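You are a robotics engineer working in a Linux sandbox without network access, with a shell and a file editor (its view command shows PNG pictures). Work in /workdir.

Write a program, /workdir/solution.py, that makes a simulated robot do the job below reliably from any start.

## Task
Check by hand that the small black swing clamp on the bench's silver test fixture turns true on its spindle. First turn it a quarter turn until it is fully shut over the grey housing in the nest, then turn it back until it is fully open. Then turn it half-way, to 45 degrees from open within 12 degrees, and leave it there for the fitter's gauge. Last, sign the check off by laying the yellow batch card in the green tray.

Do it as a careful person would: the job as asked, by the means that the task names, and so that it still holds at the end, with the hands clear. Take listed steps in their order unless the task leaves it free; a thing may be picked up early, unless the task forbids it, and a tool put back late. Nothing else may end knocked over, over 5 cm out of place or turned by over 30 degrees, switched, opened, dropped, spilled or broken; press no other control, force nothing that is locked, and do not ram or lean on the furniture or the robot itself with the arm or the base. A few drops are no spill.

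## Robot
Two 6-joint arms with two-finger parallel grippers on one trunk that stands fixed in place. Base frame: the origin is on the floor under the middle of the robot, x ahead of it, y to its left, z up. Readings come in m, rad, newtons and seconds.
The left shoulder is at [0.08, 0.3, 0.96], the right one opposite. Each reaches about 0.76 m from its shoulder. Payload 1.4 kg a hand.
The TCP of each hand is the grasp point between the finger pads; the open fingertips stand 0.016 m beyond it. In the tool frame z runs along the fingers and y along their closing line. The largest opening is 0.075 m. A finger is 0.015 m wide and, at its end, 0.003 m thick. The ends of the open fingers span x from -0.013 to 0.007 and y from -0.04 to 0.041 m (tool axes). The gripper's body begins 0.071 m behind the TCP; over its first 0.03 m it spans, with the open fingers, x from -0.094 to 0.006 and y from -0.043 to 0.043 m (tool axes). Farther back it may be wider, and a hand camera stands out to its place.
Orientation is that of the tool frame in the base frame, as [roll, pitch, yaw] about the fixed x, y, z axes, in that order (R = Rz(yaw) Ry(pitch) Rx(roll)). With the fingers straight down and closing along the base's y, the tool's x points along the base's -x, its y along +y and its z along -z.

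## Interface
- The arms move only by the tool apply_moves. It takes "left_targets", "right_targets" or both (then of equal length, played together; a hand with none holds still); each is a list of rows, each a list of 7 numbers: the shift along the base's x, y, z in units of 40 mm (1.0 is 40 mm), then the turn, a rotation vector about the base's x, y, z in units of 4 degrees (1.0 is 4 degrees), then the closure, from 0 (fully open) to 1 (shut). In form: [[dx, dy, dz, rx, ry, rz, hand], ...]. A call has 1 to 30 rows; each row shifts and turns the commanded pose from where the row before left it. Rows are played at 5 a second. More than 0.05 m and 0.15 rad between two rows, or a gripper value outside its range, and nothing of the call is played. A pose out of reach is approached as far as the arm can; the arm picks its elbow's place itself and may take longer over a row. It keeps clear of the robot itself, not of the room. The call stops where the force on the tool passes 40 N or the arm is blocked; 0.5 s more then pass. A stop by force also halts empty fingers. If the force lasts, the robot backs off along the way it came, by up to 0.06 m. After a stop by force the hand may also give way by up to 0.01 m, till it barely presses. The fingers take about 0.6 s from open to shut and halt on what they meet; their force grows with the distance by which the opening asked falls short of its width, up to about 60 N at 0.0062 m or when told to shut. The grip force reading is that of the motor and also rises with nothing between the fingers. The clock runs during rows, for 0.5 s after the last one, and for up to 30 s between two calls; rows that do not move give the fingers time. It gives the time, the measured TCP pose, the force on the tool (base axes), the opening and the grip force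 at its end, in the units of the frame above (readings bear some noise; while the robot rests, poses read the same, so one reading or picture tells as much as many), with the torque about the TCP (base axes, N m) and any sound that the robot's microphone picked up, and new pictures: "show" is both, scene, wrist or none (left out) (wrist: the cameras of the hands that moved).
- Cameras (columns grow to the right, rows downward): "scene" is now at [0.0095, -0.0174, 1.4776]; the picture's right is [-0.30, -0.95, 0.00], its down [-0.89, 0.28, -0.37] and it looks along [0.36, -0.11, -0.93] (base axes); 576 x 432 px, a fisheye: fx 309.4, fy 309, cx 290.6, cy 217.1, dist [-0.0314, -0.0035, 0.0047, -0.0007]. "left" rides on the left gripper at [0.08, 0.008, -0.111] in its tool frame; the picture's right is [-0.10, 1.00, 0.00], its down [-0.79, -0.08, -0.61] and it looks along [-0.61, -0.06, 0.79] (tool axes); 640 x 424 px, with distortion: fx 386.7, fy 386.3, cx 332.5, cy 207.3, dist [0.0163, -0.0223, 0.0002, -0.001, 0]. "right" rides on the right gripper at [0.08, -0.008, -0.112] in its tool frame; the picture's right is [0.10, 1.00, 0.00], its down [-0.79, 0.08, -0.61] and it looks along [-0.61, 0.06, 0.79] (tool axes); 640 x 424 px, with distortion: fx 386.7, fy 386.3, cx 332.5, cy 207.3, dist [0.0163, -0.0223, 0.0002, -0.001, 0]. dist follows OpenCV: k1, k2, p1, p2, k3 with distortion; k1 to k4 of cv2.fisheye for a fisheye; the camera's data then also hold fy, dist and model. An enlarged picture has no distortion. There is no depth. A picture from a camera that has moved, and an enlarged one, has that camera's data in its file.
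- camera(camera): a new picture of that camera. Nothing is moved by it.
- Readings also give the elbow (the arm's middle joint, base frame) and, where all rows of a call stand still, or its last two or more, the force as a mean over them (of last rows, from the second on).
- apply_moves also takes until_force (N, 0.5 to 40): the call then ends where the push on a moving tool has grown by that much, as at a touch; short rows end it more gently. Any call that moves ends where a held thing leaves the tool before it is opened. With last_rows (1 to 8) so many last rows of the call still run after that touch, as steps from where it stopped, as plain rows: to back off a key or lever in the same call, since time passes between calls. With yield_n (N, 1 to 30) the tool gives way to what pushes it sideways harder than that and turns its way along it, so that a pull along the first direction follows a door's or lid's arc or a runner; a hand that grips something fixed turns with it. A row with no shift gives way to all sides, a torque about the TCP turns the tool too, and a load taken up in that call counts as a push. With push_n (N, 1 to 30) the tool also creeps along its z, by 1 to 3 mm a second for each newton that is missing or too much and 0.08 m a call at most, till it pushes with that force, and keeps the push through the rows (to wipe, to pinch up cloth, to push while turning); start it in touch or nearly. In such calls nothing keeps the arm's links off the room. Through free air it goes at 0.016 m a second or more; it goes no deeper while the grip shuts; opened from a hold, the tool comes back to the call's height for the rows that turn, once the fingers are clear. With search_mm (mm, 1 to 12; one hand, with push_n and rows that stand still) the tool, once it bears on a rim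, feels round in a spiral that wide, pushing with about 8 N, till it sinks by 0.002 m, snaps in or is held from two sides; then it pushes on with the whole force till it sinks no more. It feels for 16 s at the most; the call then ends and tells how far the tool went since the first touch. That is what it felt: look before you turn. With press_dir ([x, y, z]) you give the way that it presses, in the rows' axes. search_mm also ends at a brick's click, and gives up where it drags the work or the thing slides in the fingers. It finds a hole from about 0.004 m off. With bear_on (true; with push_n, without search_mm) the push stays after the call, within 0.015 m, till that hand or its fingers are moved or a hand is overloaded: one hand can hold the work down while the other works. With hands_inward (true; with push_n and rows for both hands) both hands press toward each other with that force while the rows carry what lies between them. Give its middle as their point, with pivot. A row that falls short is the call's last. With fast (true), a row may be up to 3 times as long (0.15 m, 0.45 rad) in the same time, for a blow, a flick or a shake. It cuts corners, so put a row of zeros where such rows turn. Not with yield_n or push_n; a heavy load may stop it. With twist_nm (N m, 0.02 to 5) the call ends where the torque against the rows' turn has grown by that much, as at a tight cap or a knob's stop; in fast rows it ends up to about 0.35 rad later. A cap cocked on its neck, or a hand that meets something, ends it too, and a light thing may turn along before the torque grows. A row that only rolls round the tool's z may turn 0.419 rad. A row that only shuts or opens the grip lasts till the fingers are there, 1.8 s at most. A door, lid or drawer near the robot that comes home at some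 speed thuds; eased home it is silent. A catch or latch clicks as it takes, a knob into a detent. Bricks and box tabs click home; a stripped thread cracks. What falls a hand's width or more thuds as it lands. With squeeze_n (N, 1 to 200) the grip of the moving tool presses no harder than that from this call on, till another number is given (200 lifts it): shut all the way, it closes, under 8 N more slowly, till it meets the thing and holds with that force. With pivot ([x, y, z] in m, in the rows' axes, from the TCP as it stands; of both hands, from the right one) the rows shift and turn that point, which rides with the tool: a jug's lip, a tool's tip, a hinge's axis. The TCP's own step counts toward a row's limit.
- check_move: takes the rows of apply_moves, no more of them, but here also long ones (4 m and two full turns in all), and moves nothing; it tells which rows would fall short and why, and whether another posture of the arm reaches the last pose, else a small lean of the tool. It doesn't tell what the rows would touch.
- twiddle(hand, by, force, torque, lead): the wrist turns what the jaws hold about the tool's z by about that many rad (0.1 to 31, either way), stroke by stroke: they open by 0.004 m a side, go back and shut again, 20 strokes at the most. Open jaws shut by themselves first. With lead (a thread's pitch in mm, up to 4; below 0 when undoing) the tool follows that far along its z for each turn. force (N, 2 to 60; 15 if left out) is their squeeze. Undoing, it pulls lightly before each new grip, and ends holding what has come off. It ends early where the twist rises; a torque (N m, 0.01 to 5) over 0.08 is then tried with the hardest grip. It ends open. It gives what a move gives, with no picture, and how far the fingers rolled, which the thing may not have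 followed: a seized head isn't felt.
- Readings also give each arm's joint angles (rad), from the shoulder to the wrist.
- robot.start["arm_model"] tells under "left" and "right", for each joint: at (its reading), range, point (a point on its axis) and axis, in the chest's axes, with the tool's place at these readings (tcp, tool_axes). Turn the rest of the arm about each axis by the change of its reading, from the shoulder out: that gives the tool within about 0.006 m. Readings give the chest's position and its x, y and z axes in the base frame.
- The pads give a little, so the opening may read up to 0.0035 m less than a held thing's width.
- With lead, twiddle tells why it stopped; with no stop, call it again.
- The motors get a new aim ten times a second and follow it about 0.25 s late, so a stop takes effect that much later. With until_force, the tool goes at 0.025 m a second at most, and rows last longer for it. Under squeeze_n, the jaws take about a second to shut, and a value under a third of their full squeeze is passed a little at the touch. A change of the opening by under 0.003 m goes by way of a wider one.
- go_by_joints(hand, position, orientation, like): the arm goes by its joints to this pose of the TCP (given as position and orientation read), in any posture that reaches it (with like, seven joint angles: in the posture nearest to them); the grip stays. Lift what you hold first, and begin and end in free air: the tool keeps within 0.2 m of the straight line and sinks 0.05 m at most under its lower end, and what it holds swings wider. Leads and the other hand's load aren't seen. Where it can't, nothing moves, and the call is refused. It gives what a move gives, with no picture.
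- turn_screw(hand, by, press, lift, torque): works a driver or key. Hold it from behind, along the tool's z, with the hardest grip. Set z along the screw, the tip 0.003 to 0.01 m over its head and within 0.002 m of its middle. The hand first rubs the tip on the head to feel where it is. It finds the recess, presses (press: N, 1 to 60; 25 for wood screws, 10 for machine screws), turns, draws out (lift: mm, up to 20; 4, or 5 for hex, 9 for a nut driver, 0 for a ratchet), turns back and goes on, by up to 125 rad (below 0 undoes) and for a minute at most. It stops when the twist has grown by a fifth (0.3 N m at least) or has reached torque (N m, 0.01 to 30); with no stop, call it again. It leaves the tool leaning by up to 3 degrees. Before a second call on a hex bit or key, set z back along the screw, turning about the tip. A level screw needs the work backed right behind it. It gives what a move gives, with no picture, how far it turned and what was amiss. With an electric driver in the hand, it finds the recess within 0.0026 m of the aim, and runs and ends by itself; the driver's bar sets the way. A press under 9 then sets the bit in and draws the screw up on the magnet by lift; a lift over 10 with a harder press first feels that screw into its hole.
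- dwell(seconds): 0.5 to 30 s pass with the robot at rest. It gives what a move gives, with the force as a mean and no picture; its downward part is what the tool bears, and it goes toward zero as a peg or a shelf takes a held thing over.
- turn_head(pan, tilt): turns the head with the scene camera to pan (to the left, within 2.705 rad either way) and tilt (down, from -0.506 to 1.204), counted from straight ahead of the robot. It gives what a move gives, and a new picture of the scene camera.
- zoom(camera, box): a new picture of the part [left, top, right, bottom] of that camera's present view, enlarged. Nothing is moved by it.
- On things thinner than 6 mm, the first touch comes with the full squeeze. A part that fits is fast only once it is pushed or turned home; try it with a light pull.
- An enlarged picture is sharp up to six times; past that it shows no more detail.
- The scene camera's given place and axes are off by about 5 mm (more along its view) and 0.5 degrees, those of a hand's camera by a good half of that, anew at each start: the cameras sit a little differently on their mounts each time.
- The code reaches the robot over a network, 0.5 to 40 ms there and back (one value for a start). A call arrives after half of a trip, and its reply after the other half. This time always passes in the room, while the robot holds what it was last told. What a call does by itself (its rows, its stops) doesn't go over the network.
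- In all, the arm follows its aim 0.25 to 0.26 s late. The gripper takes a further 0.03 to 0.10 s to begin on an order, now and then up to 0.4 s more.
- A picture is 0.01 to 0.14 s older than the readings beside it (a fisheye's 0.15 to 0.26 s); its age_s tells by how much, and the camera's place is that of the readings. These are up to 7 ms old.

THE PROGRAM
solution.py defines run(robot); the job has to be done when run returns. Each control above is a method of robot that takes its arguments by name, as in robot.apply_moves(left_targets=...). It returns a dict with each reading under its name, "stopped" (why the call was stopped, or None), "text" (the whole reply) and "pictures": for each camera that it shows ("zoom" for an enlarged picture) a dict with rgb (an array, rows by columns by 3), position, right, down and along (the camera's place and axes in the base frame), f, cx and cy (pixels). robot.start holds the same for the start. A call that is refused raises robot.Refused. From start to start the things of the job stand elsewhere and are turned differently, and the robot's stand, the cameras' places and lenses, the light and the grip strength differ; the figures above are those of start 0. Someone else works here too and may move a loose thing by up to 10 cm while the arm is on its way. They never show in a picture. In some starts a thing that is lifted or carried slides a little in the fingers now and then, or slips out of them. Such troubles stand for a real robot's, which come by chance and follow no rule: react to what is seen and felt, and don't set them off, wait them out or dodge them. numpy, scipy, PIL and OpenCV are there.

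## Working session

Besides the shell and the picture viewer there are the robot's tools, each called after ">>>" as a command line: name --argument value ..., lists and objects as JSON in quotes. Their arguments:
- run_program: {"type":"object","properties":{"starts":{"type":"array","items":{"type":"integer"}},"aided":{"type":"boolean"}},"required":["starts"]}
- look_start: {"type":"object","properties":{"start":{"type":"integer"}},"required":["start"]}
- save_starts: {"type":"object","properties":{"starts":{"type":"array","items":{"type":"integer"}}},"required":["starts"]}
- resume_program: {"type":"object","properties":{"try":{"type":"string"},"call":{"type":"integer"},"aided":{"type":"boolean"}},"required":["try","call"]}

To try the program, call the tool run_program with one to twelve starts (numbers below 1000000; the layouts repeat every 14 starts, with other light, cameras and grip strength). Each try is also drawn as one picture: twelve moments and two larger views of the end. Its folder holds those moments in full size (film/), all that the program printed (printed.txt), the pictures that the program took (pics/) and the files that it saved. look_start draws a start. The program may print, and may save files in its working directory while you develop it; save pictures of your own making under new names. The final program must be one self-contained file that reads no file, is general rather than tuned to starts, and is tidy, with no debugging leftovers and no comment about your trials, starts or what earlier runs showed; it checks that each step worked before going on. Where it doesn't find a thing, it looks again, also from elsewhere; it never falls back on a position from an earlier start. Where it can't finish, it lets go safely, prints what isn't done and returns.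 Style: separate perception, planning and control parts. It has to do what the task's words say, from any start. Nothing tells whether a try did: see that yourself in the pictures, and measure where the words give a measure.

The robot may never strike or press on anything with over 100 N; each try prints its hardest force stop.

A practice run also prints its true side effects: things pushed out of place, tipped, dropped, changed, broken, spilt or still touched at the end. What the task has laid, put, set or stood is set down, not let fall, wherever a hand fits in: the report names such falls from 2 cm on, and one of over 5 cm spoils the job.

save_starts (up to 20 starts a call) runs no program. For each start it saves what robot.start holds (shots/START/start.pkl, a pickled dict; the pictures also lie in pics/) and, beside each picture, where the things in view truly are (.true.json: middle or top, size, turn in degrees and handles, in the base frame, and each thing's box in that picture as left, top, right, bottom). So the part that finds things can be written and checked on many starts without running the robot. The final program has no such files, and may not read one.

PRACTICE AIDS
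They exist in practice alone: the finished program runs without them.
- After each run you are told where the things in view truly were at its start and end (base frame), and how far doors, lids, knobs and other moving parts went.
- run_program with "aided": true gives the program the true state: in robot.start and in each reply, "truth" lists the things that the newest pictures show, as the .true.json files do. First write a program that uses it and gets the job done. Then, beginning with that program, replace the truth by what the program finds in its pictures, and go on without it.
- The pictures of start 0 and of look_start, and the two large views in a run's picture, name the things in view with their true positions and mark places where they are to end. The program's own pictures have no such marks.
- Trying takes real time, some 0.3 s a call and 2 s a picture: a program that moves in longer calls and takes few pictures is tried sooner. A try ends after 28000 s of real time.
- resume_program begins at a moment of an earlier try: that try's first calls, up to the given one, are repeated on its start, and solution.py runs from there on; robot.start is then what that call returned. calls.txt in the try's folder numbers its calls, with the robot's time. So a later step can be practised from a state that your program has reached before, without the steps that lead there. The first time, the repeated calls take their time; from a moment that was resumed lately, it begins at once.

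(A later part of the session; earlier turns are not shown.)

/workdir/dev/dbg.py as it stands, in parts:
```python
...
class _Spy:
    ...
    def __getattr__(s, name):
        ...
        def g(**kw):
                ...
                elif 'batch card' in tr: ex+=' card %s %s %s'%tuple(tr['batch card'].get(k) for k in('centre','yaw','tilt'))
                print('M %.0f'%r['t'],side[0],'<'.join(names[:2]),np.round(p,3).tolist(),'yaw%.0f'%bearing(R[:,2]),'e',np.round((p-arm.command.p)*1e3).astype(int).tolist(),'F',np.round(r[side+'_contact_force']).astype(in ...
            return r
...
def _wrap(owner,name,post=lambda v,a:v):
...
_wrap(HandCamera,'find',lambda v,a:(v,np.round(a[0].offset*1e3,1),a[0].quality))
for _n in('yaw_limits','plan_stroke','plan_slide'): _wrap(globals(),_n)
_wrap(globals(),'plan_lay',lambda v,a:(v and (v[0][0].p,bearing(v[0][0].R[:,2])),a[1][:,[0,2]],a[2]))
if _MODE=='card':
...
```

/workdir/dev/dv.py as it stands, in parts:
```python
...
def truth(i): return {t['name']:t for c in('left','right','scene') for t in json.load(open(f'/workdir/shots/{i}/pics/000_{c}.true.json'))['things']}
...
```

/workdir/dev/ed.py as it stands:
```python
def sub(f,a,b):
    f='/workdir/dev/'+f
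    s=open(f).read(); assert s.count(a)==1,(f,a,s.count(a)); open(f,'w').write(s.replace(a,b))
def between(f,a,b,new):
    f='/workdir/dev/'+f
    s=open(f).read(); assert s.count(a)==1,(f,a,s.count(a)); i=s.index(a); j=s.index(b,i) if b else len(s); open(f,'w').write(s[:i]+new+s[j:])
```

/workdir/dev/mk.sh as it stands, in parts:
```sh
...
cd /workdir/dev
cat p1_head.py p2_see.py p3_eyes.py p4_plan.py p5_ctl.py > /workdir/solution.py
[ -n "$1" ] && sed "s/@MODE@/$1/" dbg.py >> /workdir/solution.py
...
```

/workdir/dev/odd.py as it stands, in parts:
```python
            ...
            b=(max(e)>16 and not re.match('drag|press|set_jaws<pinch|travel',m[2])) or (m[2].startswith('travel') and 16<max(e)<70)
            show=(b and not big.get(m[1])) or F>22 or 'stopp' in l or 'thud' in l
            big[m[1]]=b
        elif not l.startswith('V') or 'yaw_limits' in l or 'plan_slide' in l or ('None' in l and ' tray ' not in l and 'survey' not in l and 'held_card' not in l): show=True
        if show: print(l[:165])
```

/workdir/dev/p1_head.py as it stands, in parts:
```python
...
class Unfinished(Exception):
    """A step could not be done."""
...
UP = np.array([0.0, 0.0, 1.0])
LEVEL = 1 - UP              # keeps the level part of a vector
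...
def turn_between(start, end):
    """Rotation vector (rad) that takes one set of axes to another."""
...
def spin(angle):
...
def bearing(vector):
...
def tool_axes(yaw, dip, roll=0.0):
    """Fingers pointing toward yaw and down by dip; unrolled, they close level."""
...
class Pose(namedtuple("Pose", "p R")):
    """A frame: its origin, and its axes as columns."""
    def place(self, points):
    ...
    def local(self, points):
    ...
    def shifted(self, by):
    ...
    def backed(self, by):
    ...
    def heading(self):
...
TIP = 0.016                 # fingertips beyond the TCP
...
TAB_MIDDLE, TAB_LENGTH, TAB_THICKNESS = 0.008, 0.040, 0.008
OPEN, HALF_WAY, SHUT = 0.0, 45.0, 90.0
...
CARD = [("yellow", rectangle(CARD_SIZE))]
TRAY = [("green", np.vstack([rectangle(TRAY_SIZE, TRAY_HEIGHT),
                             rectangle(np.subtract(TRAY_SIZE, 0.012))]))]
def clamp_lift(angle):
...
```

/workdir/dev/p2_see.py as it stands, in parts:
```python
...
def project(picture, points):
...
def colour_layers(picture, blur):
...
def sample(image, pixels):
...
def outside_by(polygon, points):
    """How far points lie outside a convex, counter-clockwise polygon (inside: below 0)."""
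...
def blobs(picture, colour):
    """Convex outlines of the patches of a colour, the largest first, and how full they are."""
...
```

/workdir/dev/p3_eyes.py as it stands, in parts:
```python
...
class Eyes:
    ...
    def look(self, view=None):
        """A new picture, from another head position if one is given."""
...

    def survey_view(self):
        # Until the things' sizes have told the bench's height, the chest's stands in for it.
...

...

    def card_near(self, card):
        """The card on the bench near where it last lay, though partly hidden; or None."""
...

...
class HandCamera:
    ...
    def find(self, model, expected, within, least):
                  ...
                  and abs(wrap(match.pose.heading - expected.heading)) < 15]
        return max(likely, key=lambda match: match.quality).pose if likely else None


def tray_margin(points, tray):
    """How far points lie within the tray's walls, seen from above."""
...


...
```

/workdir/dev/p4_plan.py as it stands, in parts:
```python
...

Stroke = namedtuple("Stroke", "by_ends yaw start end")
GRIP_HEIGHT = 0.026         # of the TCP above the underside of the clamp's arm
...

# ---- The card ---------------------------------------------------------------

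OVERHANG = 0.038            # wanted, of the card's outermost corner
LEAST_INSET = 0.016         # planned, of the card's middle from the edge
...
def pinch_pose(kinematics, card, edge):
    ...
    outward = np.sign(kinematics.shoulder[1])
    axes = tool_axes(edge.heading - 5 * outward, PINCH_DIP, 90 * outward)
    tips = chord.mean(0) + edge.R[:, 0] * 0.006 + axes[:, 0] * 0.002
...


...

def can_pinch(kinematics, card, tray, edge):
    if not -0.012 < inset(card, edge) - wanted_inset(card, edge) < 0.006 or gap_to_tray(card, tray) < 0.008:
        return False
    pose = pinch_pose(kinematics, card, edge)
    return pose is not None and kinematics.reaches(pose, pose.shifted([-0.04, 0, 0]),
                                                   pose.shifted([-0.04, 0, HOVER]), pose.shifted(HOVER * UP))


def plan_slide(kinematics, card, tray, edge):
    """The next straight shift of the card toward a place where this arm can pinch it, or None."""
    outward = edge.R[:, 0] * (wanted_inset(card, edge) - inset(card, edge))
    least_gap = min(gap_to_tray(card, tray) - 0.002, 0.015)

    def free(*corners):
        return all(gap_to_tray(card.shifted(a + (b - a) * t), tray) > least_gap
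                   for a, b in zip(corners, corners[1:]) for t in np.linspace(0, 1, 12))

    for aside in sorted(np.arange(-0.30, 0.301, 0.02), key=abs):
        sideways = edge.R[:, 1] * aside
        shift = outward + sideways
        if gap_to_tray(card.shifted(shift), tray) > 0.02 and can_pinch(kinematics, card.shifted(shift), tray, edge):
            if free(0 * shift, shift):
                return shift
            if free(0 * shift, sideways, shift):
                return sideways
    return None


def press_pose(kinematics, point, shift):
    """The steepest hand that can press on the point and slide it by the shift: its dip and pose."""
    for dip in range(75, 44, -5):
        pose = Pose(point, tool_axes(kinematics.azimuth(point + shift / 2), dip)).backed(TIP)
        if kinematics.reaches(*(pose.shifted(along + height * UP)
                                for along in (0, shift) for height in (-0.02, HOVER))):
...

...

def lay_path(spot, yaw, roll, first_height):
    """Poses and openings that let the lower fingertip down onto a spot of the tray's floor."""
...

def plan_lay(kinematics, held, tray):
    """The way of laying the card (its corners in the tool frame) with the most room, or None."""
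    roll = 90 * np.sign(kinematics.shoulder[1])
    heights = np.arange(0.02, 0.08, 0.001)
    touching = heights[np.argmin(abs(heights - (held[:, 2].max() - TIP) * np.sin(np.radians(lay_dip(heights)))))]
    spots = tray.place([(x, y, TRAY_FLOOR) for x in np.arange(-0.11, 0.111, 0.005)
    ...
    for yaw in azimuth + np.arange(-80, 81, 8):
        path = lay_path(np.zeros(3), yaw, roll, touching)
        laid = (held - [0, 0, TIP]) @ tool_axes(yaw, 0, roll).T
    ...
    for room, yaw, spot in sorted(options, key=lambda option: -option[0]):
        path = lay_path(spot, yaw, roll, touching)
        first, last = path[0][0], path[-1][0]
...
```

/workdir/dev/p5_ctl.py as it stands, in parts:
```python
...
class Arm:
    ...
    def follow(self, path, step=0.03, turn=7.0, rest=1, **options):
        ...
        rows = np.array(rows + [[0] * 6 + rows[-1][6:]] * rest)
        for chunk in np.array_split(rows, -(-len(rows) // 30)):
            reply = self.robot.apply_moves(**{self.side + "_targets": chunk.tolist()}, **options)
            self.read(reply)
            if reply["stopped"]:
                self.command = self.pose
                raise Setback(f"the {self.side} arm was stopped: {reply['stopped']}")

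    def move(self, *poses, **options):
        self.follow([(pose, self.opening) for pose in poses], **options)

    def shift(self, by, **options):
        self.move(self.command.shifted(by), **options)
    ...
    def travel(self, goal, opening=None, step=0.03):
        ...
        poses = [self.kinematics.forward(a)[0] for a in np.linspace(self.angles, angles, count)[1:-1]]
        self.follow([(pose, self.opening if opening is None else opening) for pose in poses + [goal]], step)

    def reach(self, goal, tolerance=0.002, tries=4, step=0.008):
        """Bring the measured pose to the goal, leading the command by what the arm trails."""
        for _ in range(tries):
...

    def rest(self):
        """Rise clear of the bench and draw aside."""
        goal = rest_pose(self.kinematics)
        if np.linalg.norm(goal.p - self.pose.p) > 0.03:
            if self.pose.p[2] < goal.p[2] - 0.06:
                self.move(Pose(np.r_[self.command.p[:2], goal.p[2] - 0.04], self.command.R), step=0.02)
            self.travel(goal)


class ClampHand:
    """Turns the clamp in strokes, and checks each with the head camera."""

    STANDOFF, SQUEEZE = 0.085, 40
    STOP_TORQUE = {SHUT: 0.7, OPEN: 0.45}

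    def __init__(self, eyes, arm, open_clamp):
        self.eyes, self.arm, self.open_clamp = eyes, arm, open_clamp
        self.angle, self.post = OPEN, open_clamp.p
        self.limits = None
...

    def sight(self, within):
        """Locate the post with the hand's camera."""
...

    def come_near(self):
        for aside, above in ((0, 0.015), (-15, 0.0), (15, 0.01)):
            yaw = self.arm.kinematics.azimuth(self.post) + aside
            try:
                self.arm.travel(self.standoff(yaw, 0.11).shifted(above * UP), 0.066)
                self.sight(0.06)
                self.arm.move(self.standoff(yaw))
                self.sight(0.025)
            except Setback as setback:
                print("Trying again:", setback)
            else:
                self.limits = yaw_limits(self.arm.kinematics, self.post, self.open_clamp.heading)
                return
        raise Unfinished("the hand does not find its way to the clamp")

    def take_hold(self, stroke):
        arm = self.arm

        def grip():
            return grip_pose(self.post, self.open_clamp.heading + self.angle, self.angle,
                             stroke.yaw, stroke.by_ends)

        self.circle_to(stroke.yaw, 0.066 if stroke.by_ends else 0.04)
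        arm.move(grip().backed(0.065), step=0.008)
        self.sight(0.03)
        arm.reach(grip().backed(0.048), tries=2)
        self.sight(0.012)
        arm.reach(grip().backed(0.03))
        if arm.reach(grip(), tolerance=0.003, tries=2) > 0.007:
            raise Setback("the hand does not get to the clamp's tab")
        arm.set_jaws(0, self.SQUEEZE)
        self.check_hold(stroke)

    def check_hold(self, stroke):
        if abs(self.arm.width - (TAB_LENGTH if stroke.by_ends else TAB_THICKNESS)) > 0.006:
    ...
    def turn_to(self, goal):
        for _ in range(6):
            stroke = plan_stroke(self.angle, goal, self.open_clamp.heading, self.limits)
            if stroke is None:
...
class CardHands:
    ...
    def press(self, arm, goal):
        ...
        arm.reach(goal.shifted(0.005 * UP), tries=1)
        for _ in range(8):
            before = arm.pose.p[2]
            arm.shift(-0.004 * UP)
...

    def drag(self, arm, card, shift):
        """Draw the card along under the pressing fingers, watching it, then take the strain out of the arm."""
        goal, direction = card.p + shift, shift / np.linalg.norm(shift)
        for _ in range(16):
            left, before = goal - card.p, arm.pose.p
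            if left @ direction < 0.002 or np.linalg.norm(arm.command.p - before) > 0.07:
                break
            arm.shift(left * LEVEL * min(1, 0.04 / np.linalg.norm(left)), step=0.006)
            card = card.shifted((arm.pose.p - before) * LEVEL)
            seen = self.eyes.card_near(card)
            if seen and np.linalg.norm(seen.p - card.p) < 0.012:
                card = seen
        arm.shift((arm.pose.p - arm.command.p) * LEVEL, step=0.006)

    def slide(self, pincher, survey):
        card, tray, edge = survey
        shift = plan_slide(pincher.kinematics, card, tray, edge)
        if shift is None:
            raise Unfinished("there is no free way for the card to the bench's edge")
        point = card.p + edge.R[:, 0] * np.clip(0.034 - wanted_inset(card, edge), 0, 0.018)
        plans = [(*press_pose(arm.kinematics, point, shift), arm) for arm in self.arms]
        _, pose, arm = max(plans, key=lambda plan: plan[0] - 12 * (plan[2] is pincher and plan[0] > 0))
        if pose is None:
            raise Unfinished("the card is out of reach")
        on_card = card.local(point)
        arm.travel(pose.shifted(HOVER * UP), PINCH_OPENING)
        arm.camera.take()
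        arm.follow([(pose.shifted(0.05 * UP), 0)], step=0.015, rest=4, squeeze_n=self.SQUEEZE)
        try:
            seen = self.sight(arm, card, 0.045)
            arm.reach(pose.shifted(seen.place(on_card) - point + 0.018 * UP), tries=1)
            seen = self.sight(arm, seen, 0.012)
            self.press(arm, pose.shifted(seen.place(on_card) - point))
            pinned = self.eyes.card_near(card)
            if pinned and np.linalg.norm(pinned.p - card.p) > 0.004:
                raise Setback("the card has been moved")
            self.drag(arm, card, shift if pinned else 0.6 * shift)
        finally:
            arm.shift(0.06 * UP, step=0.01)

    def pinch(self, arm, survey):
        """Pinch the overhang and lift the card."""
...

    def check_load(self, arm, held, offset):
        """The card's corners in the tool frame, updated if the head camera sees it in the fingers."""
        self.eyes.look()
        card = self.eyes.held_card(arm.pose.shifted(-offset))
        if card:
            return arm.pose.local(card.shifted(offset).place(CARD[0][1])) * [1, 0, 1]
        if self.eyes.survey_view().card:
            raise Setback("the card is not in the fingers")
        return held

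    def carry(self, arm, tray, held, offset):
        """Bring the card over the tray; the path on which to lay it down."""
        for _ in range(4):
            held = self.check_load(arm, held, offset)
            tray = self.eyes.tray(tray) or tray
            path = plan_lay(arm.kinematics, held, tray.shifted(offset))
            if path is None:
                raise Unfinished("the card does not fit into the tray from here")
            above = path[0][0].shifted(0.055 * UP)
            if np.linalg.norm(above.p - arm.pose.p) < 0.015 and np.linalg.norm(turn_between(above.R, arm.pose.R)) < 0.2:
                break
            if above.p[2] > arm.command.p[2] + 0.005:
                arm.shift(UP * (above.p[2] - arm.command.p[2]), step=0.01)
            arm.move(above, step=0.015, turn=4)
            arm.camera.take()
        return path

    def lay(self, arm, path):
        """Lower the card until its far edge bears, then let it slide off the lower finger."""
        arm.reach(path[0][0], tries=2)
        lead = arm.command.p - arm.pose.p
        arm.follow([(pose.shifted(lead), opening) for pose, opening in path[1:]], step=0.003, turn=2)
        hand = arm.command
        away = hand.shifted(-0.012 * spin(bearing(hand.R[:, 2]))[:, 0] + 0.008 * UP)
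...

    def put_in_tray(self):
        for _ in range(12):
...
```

View /workdir/pics/a.png

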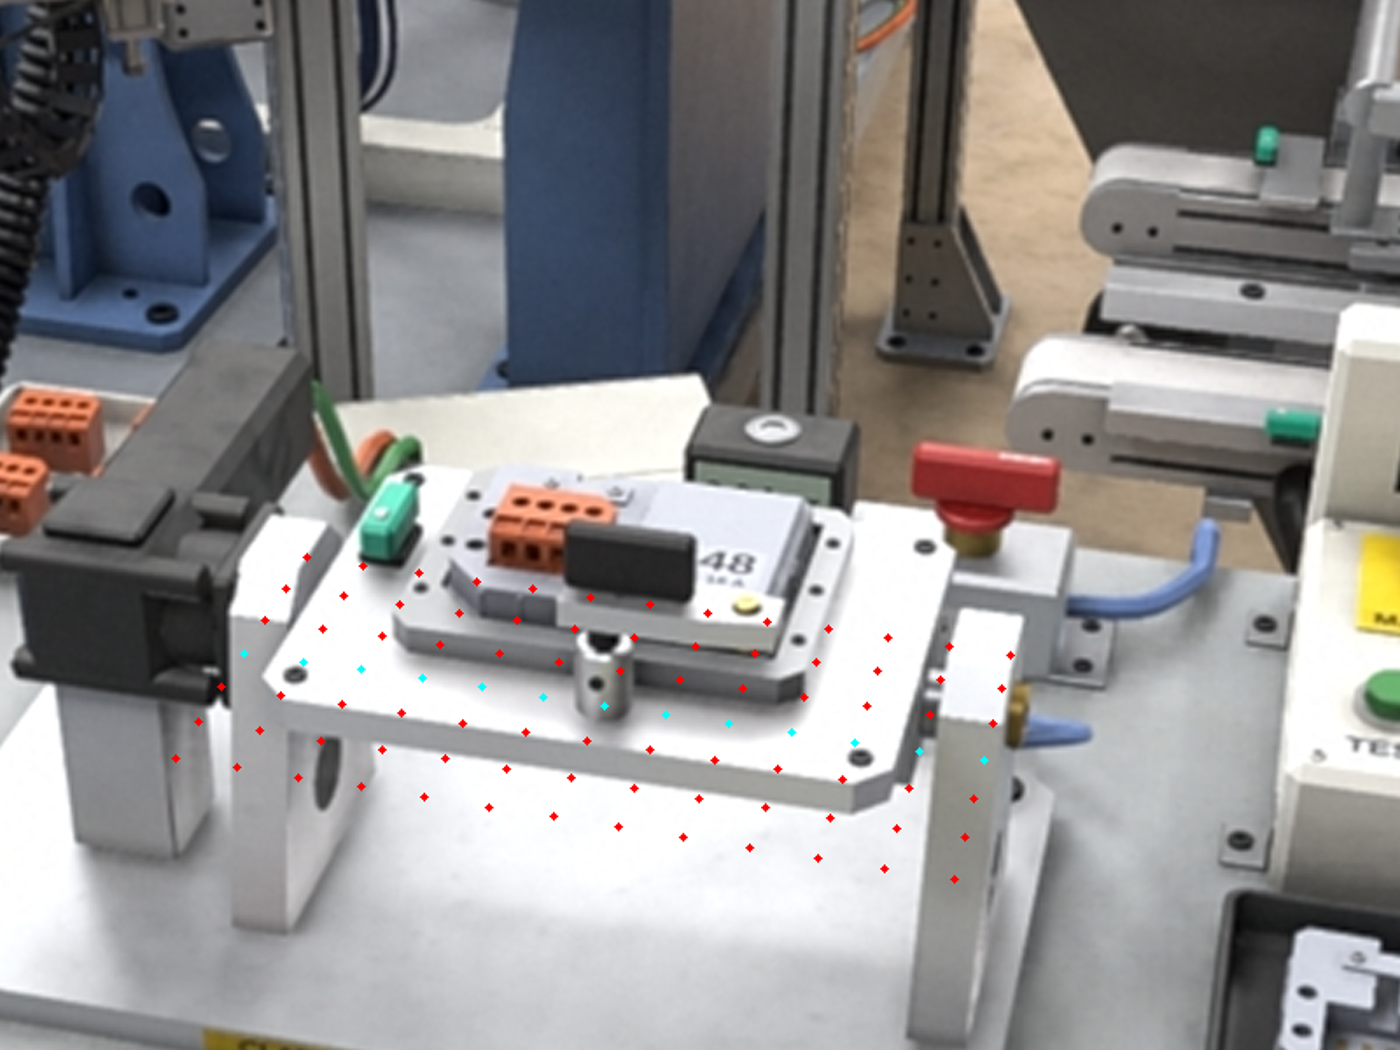

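```bash
cd /workdir/dev; python3 - <<'E'
from ed import *
between('p4_plan.py','Stroke = namedtuple','# ---- The card','''Stroke = namedtuple("Stroke", "by_ends yaw dip start end")
GRIP_HEIGHT = 0.026         # of the TCP above the underside of the clamp's arm
GRIP_DIPS = (-4, -8, -12)   # pointing upward lowers the wrist and so spares reach
MOST_SKEW = 18              # between the closing line and the tab held by its ends
MOST_ALIGNING = 14          # turn that closing on the tab's faces may give it


def grip_pose(post, heading, angle, yaw, dip, by_ends=False):
    """The hand on the tab of a clamp that points toward heading."""
    on_tab = spin(heading) @ [TAB_MIDDLE if by_ends else 0, 0, clamp_lift(angle) + GRIP_HEIGHT]
    return Pose(post + on_tab, tool_axes(yaw, dip)).backed(0.002 * by_ends)


def grip_range(kinematics, post, open_heading):
    """A dip, and the least and greatest yaw with which the hand then gets to the tab."""
    azimuth = kinematics.azimuth(post)
    post = post + spin(azimuth) @ [0.004, 0, 0]

    def limit(dip, way):
        yaw = azimuth
        while kinematics.reaches(grip_pose(post, open_heading + HALF_WAY, HALF_WAY, yaw + way, dip, way > 0)):
            yaw += way
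        return yaw

    for dip in GRIP_DIPS:
        low, high = limit(dip, -1), limit(dip, 1)
        if high - low >= 77:
            break
    return dip, low, high


def plan_stroke(kinematics, post, open_heading, angle, goal):
    """The grip that takes the clamp nearest to the goal without letting go, or None."""
    dip, low, high = grip_range(kinematics, post, open_heading)
    strokes = []
    yaw = np.clip(open_heading + angle, low, high)
    if abs(yaw - open_heading - angle) <= MOST_ALIGNING:
        strokes.append(Stroke(False, yaw, dip, yaw - open_heading,
                              np.clip(open_heading + goal, low, high) - open_heading))
    square = open_heading + 90
    skew = max(np.clip(square + goal - high, 0, MOST_SKEW), square + angle - high)
    if skew <= MOST_SKEW + 6:
        strokes.append(Stroke(True, square + angle - skew, dip, angle, min(goal, high + skew - square)))
    strokes = [stroke for stroke in strokes if abs(stroke.end - goal) < max(abs(angle - goal) - 1, 1)]
    return min(strokes, key=lambda stroke: abs(stroke.end - goal), default=None)


''')
sub('p4_plan.py','edge.heading - 5 * outward','edge.heading + 4 * outward')
between('p4_plan.py','def can_pinch(','def press_pose','''def can_pinch(kinematics, card, tray, edge):
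    """The card overhangs well, clear of the tray, and not too far across the robot's body."""
    if not -0.012 < inset(card, edge) - wanted_inset(card, edge) < 0.006 or gap_to_tray(card, tray) < 0.008:
        return False
    pose = pinch_pose(kinematics, card, edge)
    return (pose is not None and pose.p[1] * np.sign(kinematics.shoulder[1]) > -0.045
            and kinematics.reaches(*(pose.shifted([x, 0, z]) for x in (-0.04, 0) for z in (0, HOVER))))


def plan_slides(kinematics, card, tray, edge):
    """Straight shifts that take the card to a place where this arm can pinch it, or None."""
    if can_pinch(kinematics, card, tray, edge):
        return []
    outward = edge.R[:, 0] * (wanted_inset(card, edge) - inset(card, edge))
    least_gap = min(gap_to_tray(card, tray) - 0.002, 0.015)

    def free(*corners):
        return all(gap_to_tray(card.shifted(a + (b - a) * t), tray) > least_gap
                   for a, b in zip(corners, corners[1:]) for t in np.linspace(0, 1, 12))

    for aside in sorted(np.arange(-0.30, 0.301, 0.02), key=abs):
        sideways = edge.R[:, 1] * aside
        shift = outward + sideways
        if all(gap_to_tray(card.shifted(shift), tray) > 0.02 and
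               can_pinch(kinematics, card.shifted(shift + edge.R[:, 1] * miss), tray, edge) for miss in (-0.01, 0.01)):
            if free(0 * shift, shift):
                return [shift]
            if free(0 * shift, sideways, shift):
                return [sideways, outward]
    return None


''')
between('p4_plan.py','def lay_path(','def plan_lay','''def lay_path(spot, yaw, roll, held):
    """Poses and openings that let a held card down, from where its far edge bears."""
    heights = np.arange(0.02, 0.08, 0.001)
    far_edge = heights - (held[:, 2].max() - TIP) * np.sin(np.radians(lay_dip(heights)))
    path = []
    for step, height in enumerate(np.linspace(heights[abs(far_edge).argmin()], 0.014, 7)):
        axes, opening = tool_axes(yaw, lay_dip(height), roll), LAY_OPENING * min(step / 4, 1)
        lower_tip = [0, -np.sign(axes[2, 1]) * opening / 2, TIP]
        path.append((Pose(spot + UP * height - axes @ lower_tip, axes), opening))
    return path


''')
between('p4_plan.py','    heights = np.arange(0.02, 0.08, 0.001)\n    touching','    spots = ','')
sub('p4_plan.py','lay_path(np.zeros(3), yaw, roll, touching)','lay_path(np.zeros(3), yaw, roll, held)')
between('p4_plan.py','        path = lay_path(spot, yaw, roll, touching)',None,'''        path = lay_path(spot, yaw, roll, held)
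        first, last = path[0][0], path[-1][0]
        if room > -0.005 and kinematics.reaches(first.shifted(0.075 * UP), first, last, last.backed(0.09)):
            return Lay(path, room)
    return None


def plan_pick(kinematics, card, tray, edge):
    """The effort for this arm to get the card into the tray, and the slides that come first."""
    slides = plan_slides(kinematics, card, tray, edge)
    if slides is None:
        return np.inf, None
    card = card.shifted(sum(slides))
    lay = plan_lay(kinematics, held_corners(card, pinch_pose(kinematics, card, edge)), tray)
    if lay is None:
        return np.inf, None
    return sum(np.abs(slide).sum() + 0.05 for slide in slides) - 4 * lay.room, slides
''')
sub('p4_plan.py','OVERHANG = 0.038 ','Lay = namedtuple("Lay", "path room")\nOVERHANG = 0.038 ')

sub('p3_eyes.py','''    def card_near(self, card):''','''    def tray_has_moved(self, tray):
        """Whether green shows beside the tray's outline in the newest picture, however much is hidden."""
        rim = cv2.convexHull(project(self.picture, tray.place(TRAY[0][1])).astype(np.float32))[:, 0]
        beyond = [outside_by(rim, blob) for blob in blobs(self.picture, "green")]
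        return any(distances.min() < 25 and distances.max() > 5 for distances in beyond)

    def card_near(self, card):''')

between('p5_ctl.py','            self.read(reply)\n            if reply["stopped"]','    def move(self','''            self.read(reply)
            if reply["stopped"]:
                self.command = self.pose
                raise Setback(f"the {self.side} arm was stopped: {reply['stopped']}")
            fell_short |= "as far as the arm can" in reply["text"]
        if fell_short:
            self.command = self.pose

''')
sub('p5_ctl.py','        for chunk in np.array_split','        fell_short = False\n        for chunk in np.array_split')
sub('p5_ctl.py','''for pose in poses + [goal]], step)
''','''for pose in poses + [goal]], step)
        if np.linalg.norm(goal.p - self.command.p) > 0.01:
            self.move(goal, step=0.015)
''')
between('p5_ctl.py','    def rest(self):','class ClampHand','''    def rest(self):
        """Rise clear of the things on the bench and draw aside."""
        goal = rest_pose(self.kinematics)
        if np.linalg.norm(goal.p - self.pose.p) < 0.03:
            return
        rise = goal.p[2] - 0.045 - self.command.p[2]
        if rise > 0.01:
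            inward = -spin(self.kinematics.azimuth(self.command.p))[:, 0]
            risen = [self.command.shifted(rise * UP + drawn * inward) for drawn in (0, 0.02, 0.04, 0.06)]
            self.move(next(filter(self.kinematics.reaches, risen), risen[-1]), step=0.02)
        self.travel(goal)


''')
between('p5_ctl.py','        self.angle, self.post = OPEN, open_clamp.p','    def sight(self, within)','''        self.angle, self.post, self.dip = OPEN, open_clamp.p, GRIP_DIPS[0]

    def standoff(self, yaw, distance=STANDOFF, above=0.008):
        return grip_pose(self.post, yaw, self.angle, yaw, self.dip).backed(distance).shifted(above * UP)

    def circle_to(self, yaw, opening, distance=STANDOFF):
        start = bearing(self.arm.command.R[:, 2])
        yaws = np.linspace(start, yaw, int(abs(yaw - start) / 5) + 2)[1:]
        self.arm.follow([(self.standoff(y, distance), opening) for y in yaws])

''')
between('p5_ctl.py','    def come_near(self):','    def check_hold','''    def come_near(self):
        """Come up to the clamp from a little below, since the hand's camera looks upward."""
        for aside, above in ((0, -0.02), (-15, -0.04), (15, 0.0)):
            yaw = self.arm.kinematics.azimuth(self.post) + aside
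            try:
                self.arm.travel(self.standoff(yaw, 0.115, above), 0.066)
                self.sight(0.06)
                self.arm.move(self.standoff(yaw, 0.075, -0.015), step=0.012)
                self.sight(0.03)
                return
            except Setback as setback:
                print("Trying again:", setback)
        raise Unfinished("the hand does not find its way to the clamp")

    def take_hold(self, stroke):
        arm, self.dip = self.arm, stroke.dip

        def grip():
            return grip_pose(self.post, self.open_clamp.heading + self.angle, self.angle,
                             stroke.yaw, stroke.dip, stroke.by_ends)

        self.circle_to(stroke.yaw, 0.066 if stroke.by_ends else 0.04)
        arm.move(grip().backed(0.065).shifted(-0.01 * UP), step=0.008)
        self.sight(0.03)
        arm.reach(grip().backed(0.048), tries=2)
        self.sight(0.012)
        arm.reach(grip().backed(0.03))
        if not arm.kinematics.reaches(grip()) or arm.reach(grip(), tolerance=0.003, tries=2) > 0.007:
            raise Setback("the hand does not get to the clamp's tab")
        arm.set_jaws(0, self.SQUEEZE)
        self.check_hold(stroke)

''')
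sub('p5_ctl.py','plan_stroke(self.angle, goal, self.open_clamp.heading, self.limits)','plan_stroke(self.arm.kinematics, self.post, self.open_clamp.heading, self.angle, goal)')
sub('p5_ctl.py','        for _ in range(6):\n            stroke','        for _ in range(8):\n            stroke')
between('p5_ctl.py','    def drag(self, arm, card, shift):','    def pinch(self','''    def drag(self, arm, card, shift):
        """Draw the card along under the pressing fingers, watching it, then take the strain out of the arm."""
        start, goal, length = arm.pose.p, card.p + shift, np.linalg.norm(shift)
        short, slip = min(0.04, length / 2), 0.015
        for _ in range(16):
            seen = self.eyes.card_near(card)
            if seen and np.linalg.norm(seen.p - card.p) > slip:
                break
            if seen:
                card, short, slip = seen, 0, 0.015
            left, before = (goal - card.p) * LEVEL, arm.pose.p
            ahead = left @ shift / length - short
            if (ahead < 0.002 or np.linalg.norm(before - start) > 1.3 * length + 0.015
                    or np.linalg.norm(arm.command.p - before) > 0.07):
                break
            arm.shift(left / np.linalg.norm(left) * min(ahead, 0.04), step=0.006)
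            card = card.shifted((arm.pose.p - before) * LEVEL)
            slip += 0.25 * np.linalg.norm(arm.pose.p - before)
        arm.shift((arm.pose.p - arm.command.p) * LEVEL, step=0.006)

    def slide(self, card, edge, shift):
        point = card.p + edge.R[:, 0] * np.clip(0.034 - wanted_inset(card, edge), 0, 0.018)
        plans = [(*press_pose(arm.kinematics, point, shift), arm) for arm in self.arms]
        _, pose, arm = max(plans, key=lambda plan: plan[0])
        if pose is None:
            raise Unfinished("the card is out of reach")
        on_card = card.local(point)
        arm.travel(pose.shifted(HOVER * UP), PINCH_OPENING)
        arm.camera.take()
        arm.follow([(pose.shifted(0.05 * UP), 0)], step=0.015, rest=4, squeeze_n=self.SQUEEZE)
        seen = self.sight(arm, card, 0.05)
        try:
            arm.reach(pose.shifted(seen.place(on_card) - point + 0.018 * UP), tries=1)
            seen = self.sight(arm, seen, 0.012)
            self.press(arm, pose.shifted(seen.place(on_card) - point))
            self.drag(arm, card, shift)
        finally:
            arm.shift(0.05 * UP, step=0.01)

''')
between('p5_ctl.py','    def check_load(self','    def lay(self','''    def check_load(self, arm, held, offset):
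        """The card's corners in the tool frame, updated if the head camera sees it in the fingers."""
        self.eyes.look()
        card = self.eyes.held_card(arm.pose.shifted(-offset))
        if card:
            return arm.pose.local(card.shifted(offset).place(CARD[0][1])) * [1, 0, 1]
        if self.eyes.lying_card() or not arm.camera.sees_held_card():
            raise Setback("the card is not in the fingers")
        return held

    def carry(self, arm, tray, held, offset):
        """Bring the card over the tray; the path on which to lay it down.

        The offset takes places from the head camera's frame to that of the arm's readings.
        """
        lookout = arm.command
        for _ in range(6):
            held = self.check_load(arm, held, offset)
            tray = self.eyes.tray(tray) or tray
            if self.eyes.tray_has_moved(tray):
                arm.move(Pose(np.r_[lookout.p[:2], arm.command.p[2]], lookout.R), step=0.015, turn=4)
                continue
            lay = plan_lay(arm.kinematics, held, tray.shifted(offset))
            if lay is None:
                raise Setback("the card does not fit into the tray from here")
            above = lay.path[0][0].shifted(0.055 * UP)
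            if np.linalg.norm(above.p - arm.pose.p) < 0.02 and np.linalg.norm(turn_between(above.R, arm.pose.R)) < 0.3:
                return lay.path
            arm.shift(UP * max(above.p[2] - arm.command.p[2], 0), step=0.01)
            arm.move(above, step=0.015, turn=4)
        raise Setback("the hand does not get over the tray")

''')
between('p5_ctl.py','    def put_in_tray(self):','# ====','''    def transfer(self, arm, survey):
        """Pinch the card and lay it in the tray; failing that, back on the bench."""
        held, offset = self.pinch(arm, survey)
        hand = arm.pose
        spot = np.r_[hand.backed(-TIP).p[:2], survey.card.p[2] + offset[2]]
        way_back = lay_path(spot, bearing(hand.R[:, 2]), 90 * np.sign(hand.R[2, 1]), held)
        try:
            path = self.carry(arm, survey.tray, held, offset)
        except Setback:
            if not self.eyes.lying_card():
                arm.move(way_back[0][0].shifted(0.055 * UP), step=0.015, turn=4)
                self.lay(arm, way_back)
            raise
        self.lay(arm, path)

    def put_in_tray(self):
        for _ in range(12):
            for arm in self.arms:
                arm.rest()
            survey = self.eyes.survey()
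            if not survey.card or not survey.tray:
                raise Unfinished("the card or the tray cannot be found")
            if lies_in(survey.card, survey.tray):
                print("The card lies in the tray.")
                return
            if not survey.edge:
                raise Unfinished("the card does not lie flat by the bench's edge")
            plans = [(*plan_pick(arm.kinematics, *survey), arm) for arm in self.arms]
            _, slides, arm = min(plans, key=lambda plan: plan[0])
            if slides is None:
                raise Unfinished("there is no free way for the card to the bench's edge and into the tray")
            try:
                if slides:
                    self.slide(survey.card, survey.edge, slides[0])
                else:
                    self.transfer(arm, survey)
            except Setback as setback:
                print("Trying again:", setback)
        raise Unfinished("the card did not get into the tray")


''')
sub('p3_eyes.py','''    def survey_view(self):''','''    def lying_card(self):
        """The card if the newest picture shows it lying below the height at which it is carried."""
        card = self.survey_view().card
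        return card if card and card.p[2] < self.bench + 0.05 else None

    def survey_view(self):''')
sub('p3_eyes.py','''def tray_margin(''','''    def sees_held_card(self):
        """Whether a yellow sliver runs out from between the shut fingertips."""
        picture = self.take()
        line = project(picture, self.arm.pose.place([(0, 0, TIP + z) for z in np.arange(0.004, 0.04, 0.002)]))
        grey, yellow, _ = colour_layers(picture, 0.6)
        across = line[:, None] + np.arange(-20, 21)[:, None] * [1, 0]
        return np.median(sample(yellow / (grey + 20), across).max(1)) > 0.22


def tray_margin(''')
sub('p3_eyes.py','if likely else None\n\n\n','if likely else None\n\n')
sub('dbg.py',"for _n in('yaw_limits','plan_stroke','plan_slide')","_wrap(HandCamera,'sees_held_card'); _wrap(Eyes,'tray_has_moved')\nfor _n in('grip_range','plan_stroke','plan_pick')")
sub('dbg.py',"(v and (v[0][0].p,bearing(v[0][0].R[:,2])),a[1][:,[0,2]],a[2])","(v and (v.path[0][0].p,bearing(v.path[0][0].R[:,2]),v.room),a[1][:,[0,2]])")
sub('dbg.py',"r['stopped'] or '',","r['stopped'] or '',[l for l in r['text'].splitlines() if 'as far as' in l] or '',")
sub('odd.py',"'yaw_limits' in l or 'plan_slide' in l","'plan_pick' in l or 'moved True' in l or 'sees_held_card F' in l")
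sub('odd.py',"or 'thud' in l","or 'thud' in l or 'as far as' in l")
E
cat > t11.py <<'E'
from dv import *
import time
for i in range(14):
    s=start(i); t=truth(i); K={k:Kinematics(s,k) for k in('left','right')}
    c=t['batch card']; tr=t['green pass tray']
    card=Pose(np.array(c['centre']),spin(c['yaw'])); tray=Pose(np.r_[tr['centre'][:2],.88],spin(tr['yaw'])); edge=Pose(np.array([.32,0,.88]),np.eye(3))
    t0=time.time(); r=[plan_pick(K[k],card,tray,edge) for k in K]
    print(i,card.p[:2],tray.p[:2],[(round(float(a),3),b and np.round(b,2)[:,:2].tolist()) for a,b in r],round(time.time()-t0,1))
E
python3 t11.py; ./mk.sh all
```

```text
0 [ 0.443 -0.013] [ 0.458 -0.253] [(inf, None), (0.042, [[-0.1, 0.0]])] 1.7
1 [0.435 0.176] [ 0.407 -0.141] [(0.088, [[-0.08, 0.0]]), (inf, None)] 0.8
2 [ 0.534 -0.011] [ 0.447 -0.331] [(inf, None), (0.15, [[-0.19, 0.0]])] 1.8
3 [ 0.418 -0.078] [ 0.478 -0.313] [(inf, None), (0.015, [[-0.08, 0.0]])] 1.9
4 [0.533 0.107] [ 0.461 -0.198] [(0.169, [[-0.18, 0.0]]), (0.225, [[-0.18, -0.1]])] 1.7
5 [0.452 0.101] [ 0.473 -0.199] [(0.111, [[-0.1, 0.0]]), (0.121, [[-0.1, -0.06]])] 1.8
6 [0.442 0.133] [ 0.426 -0.14 ] [(0.075, [[-0.11, 0.0]]), (inf, None)] 0.9
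7 [0.531 0.128] [ 0.435 -0.174] [(0.123, [[-0.18, 0.0]]), (0.273, [[-0.18, -0.1]])] 1.4
8 [0.435 0.082] [ 0.437 -0.167] [(0.036, [[-0.08, 0.0]]), (inf, None)] 0.7
9 [0.52  0.125] [ 0.418 -0.158] [(0.117, [[-0.16, 0.0]]), (inf, None)] 0.7
10 [0.478 0.003] [ 0.436 -0.34 ] [(inf, None), (0.124, [[-0.13, 0.0]])] 1.8
11 [0.479 0.008] [ 0.451 -0.319] [(inf, None), (0.074, [[-0.13, 0.0]])] 1.7
12 [0.4   0.052] [ 0.394 -0.25 ] [(0.051, [[-0.05, 0.0]]), (0.009, [[-0.05, 0.0]])] 1.4
13 [0.444 0.173] [ 0.402 -0.09 ] [(0.046, [[-0.09, 0.0]]), (inf, None)] 0.7
```

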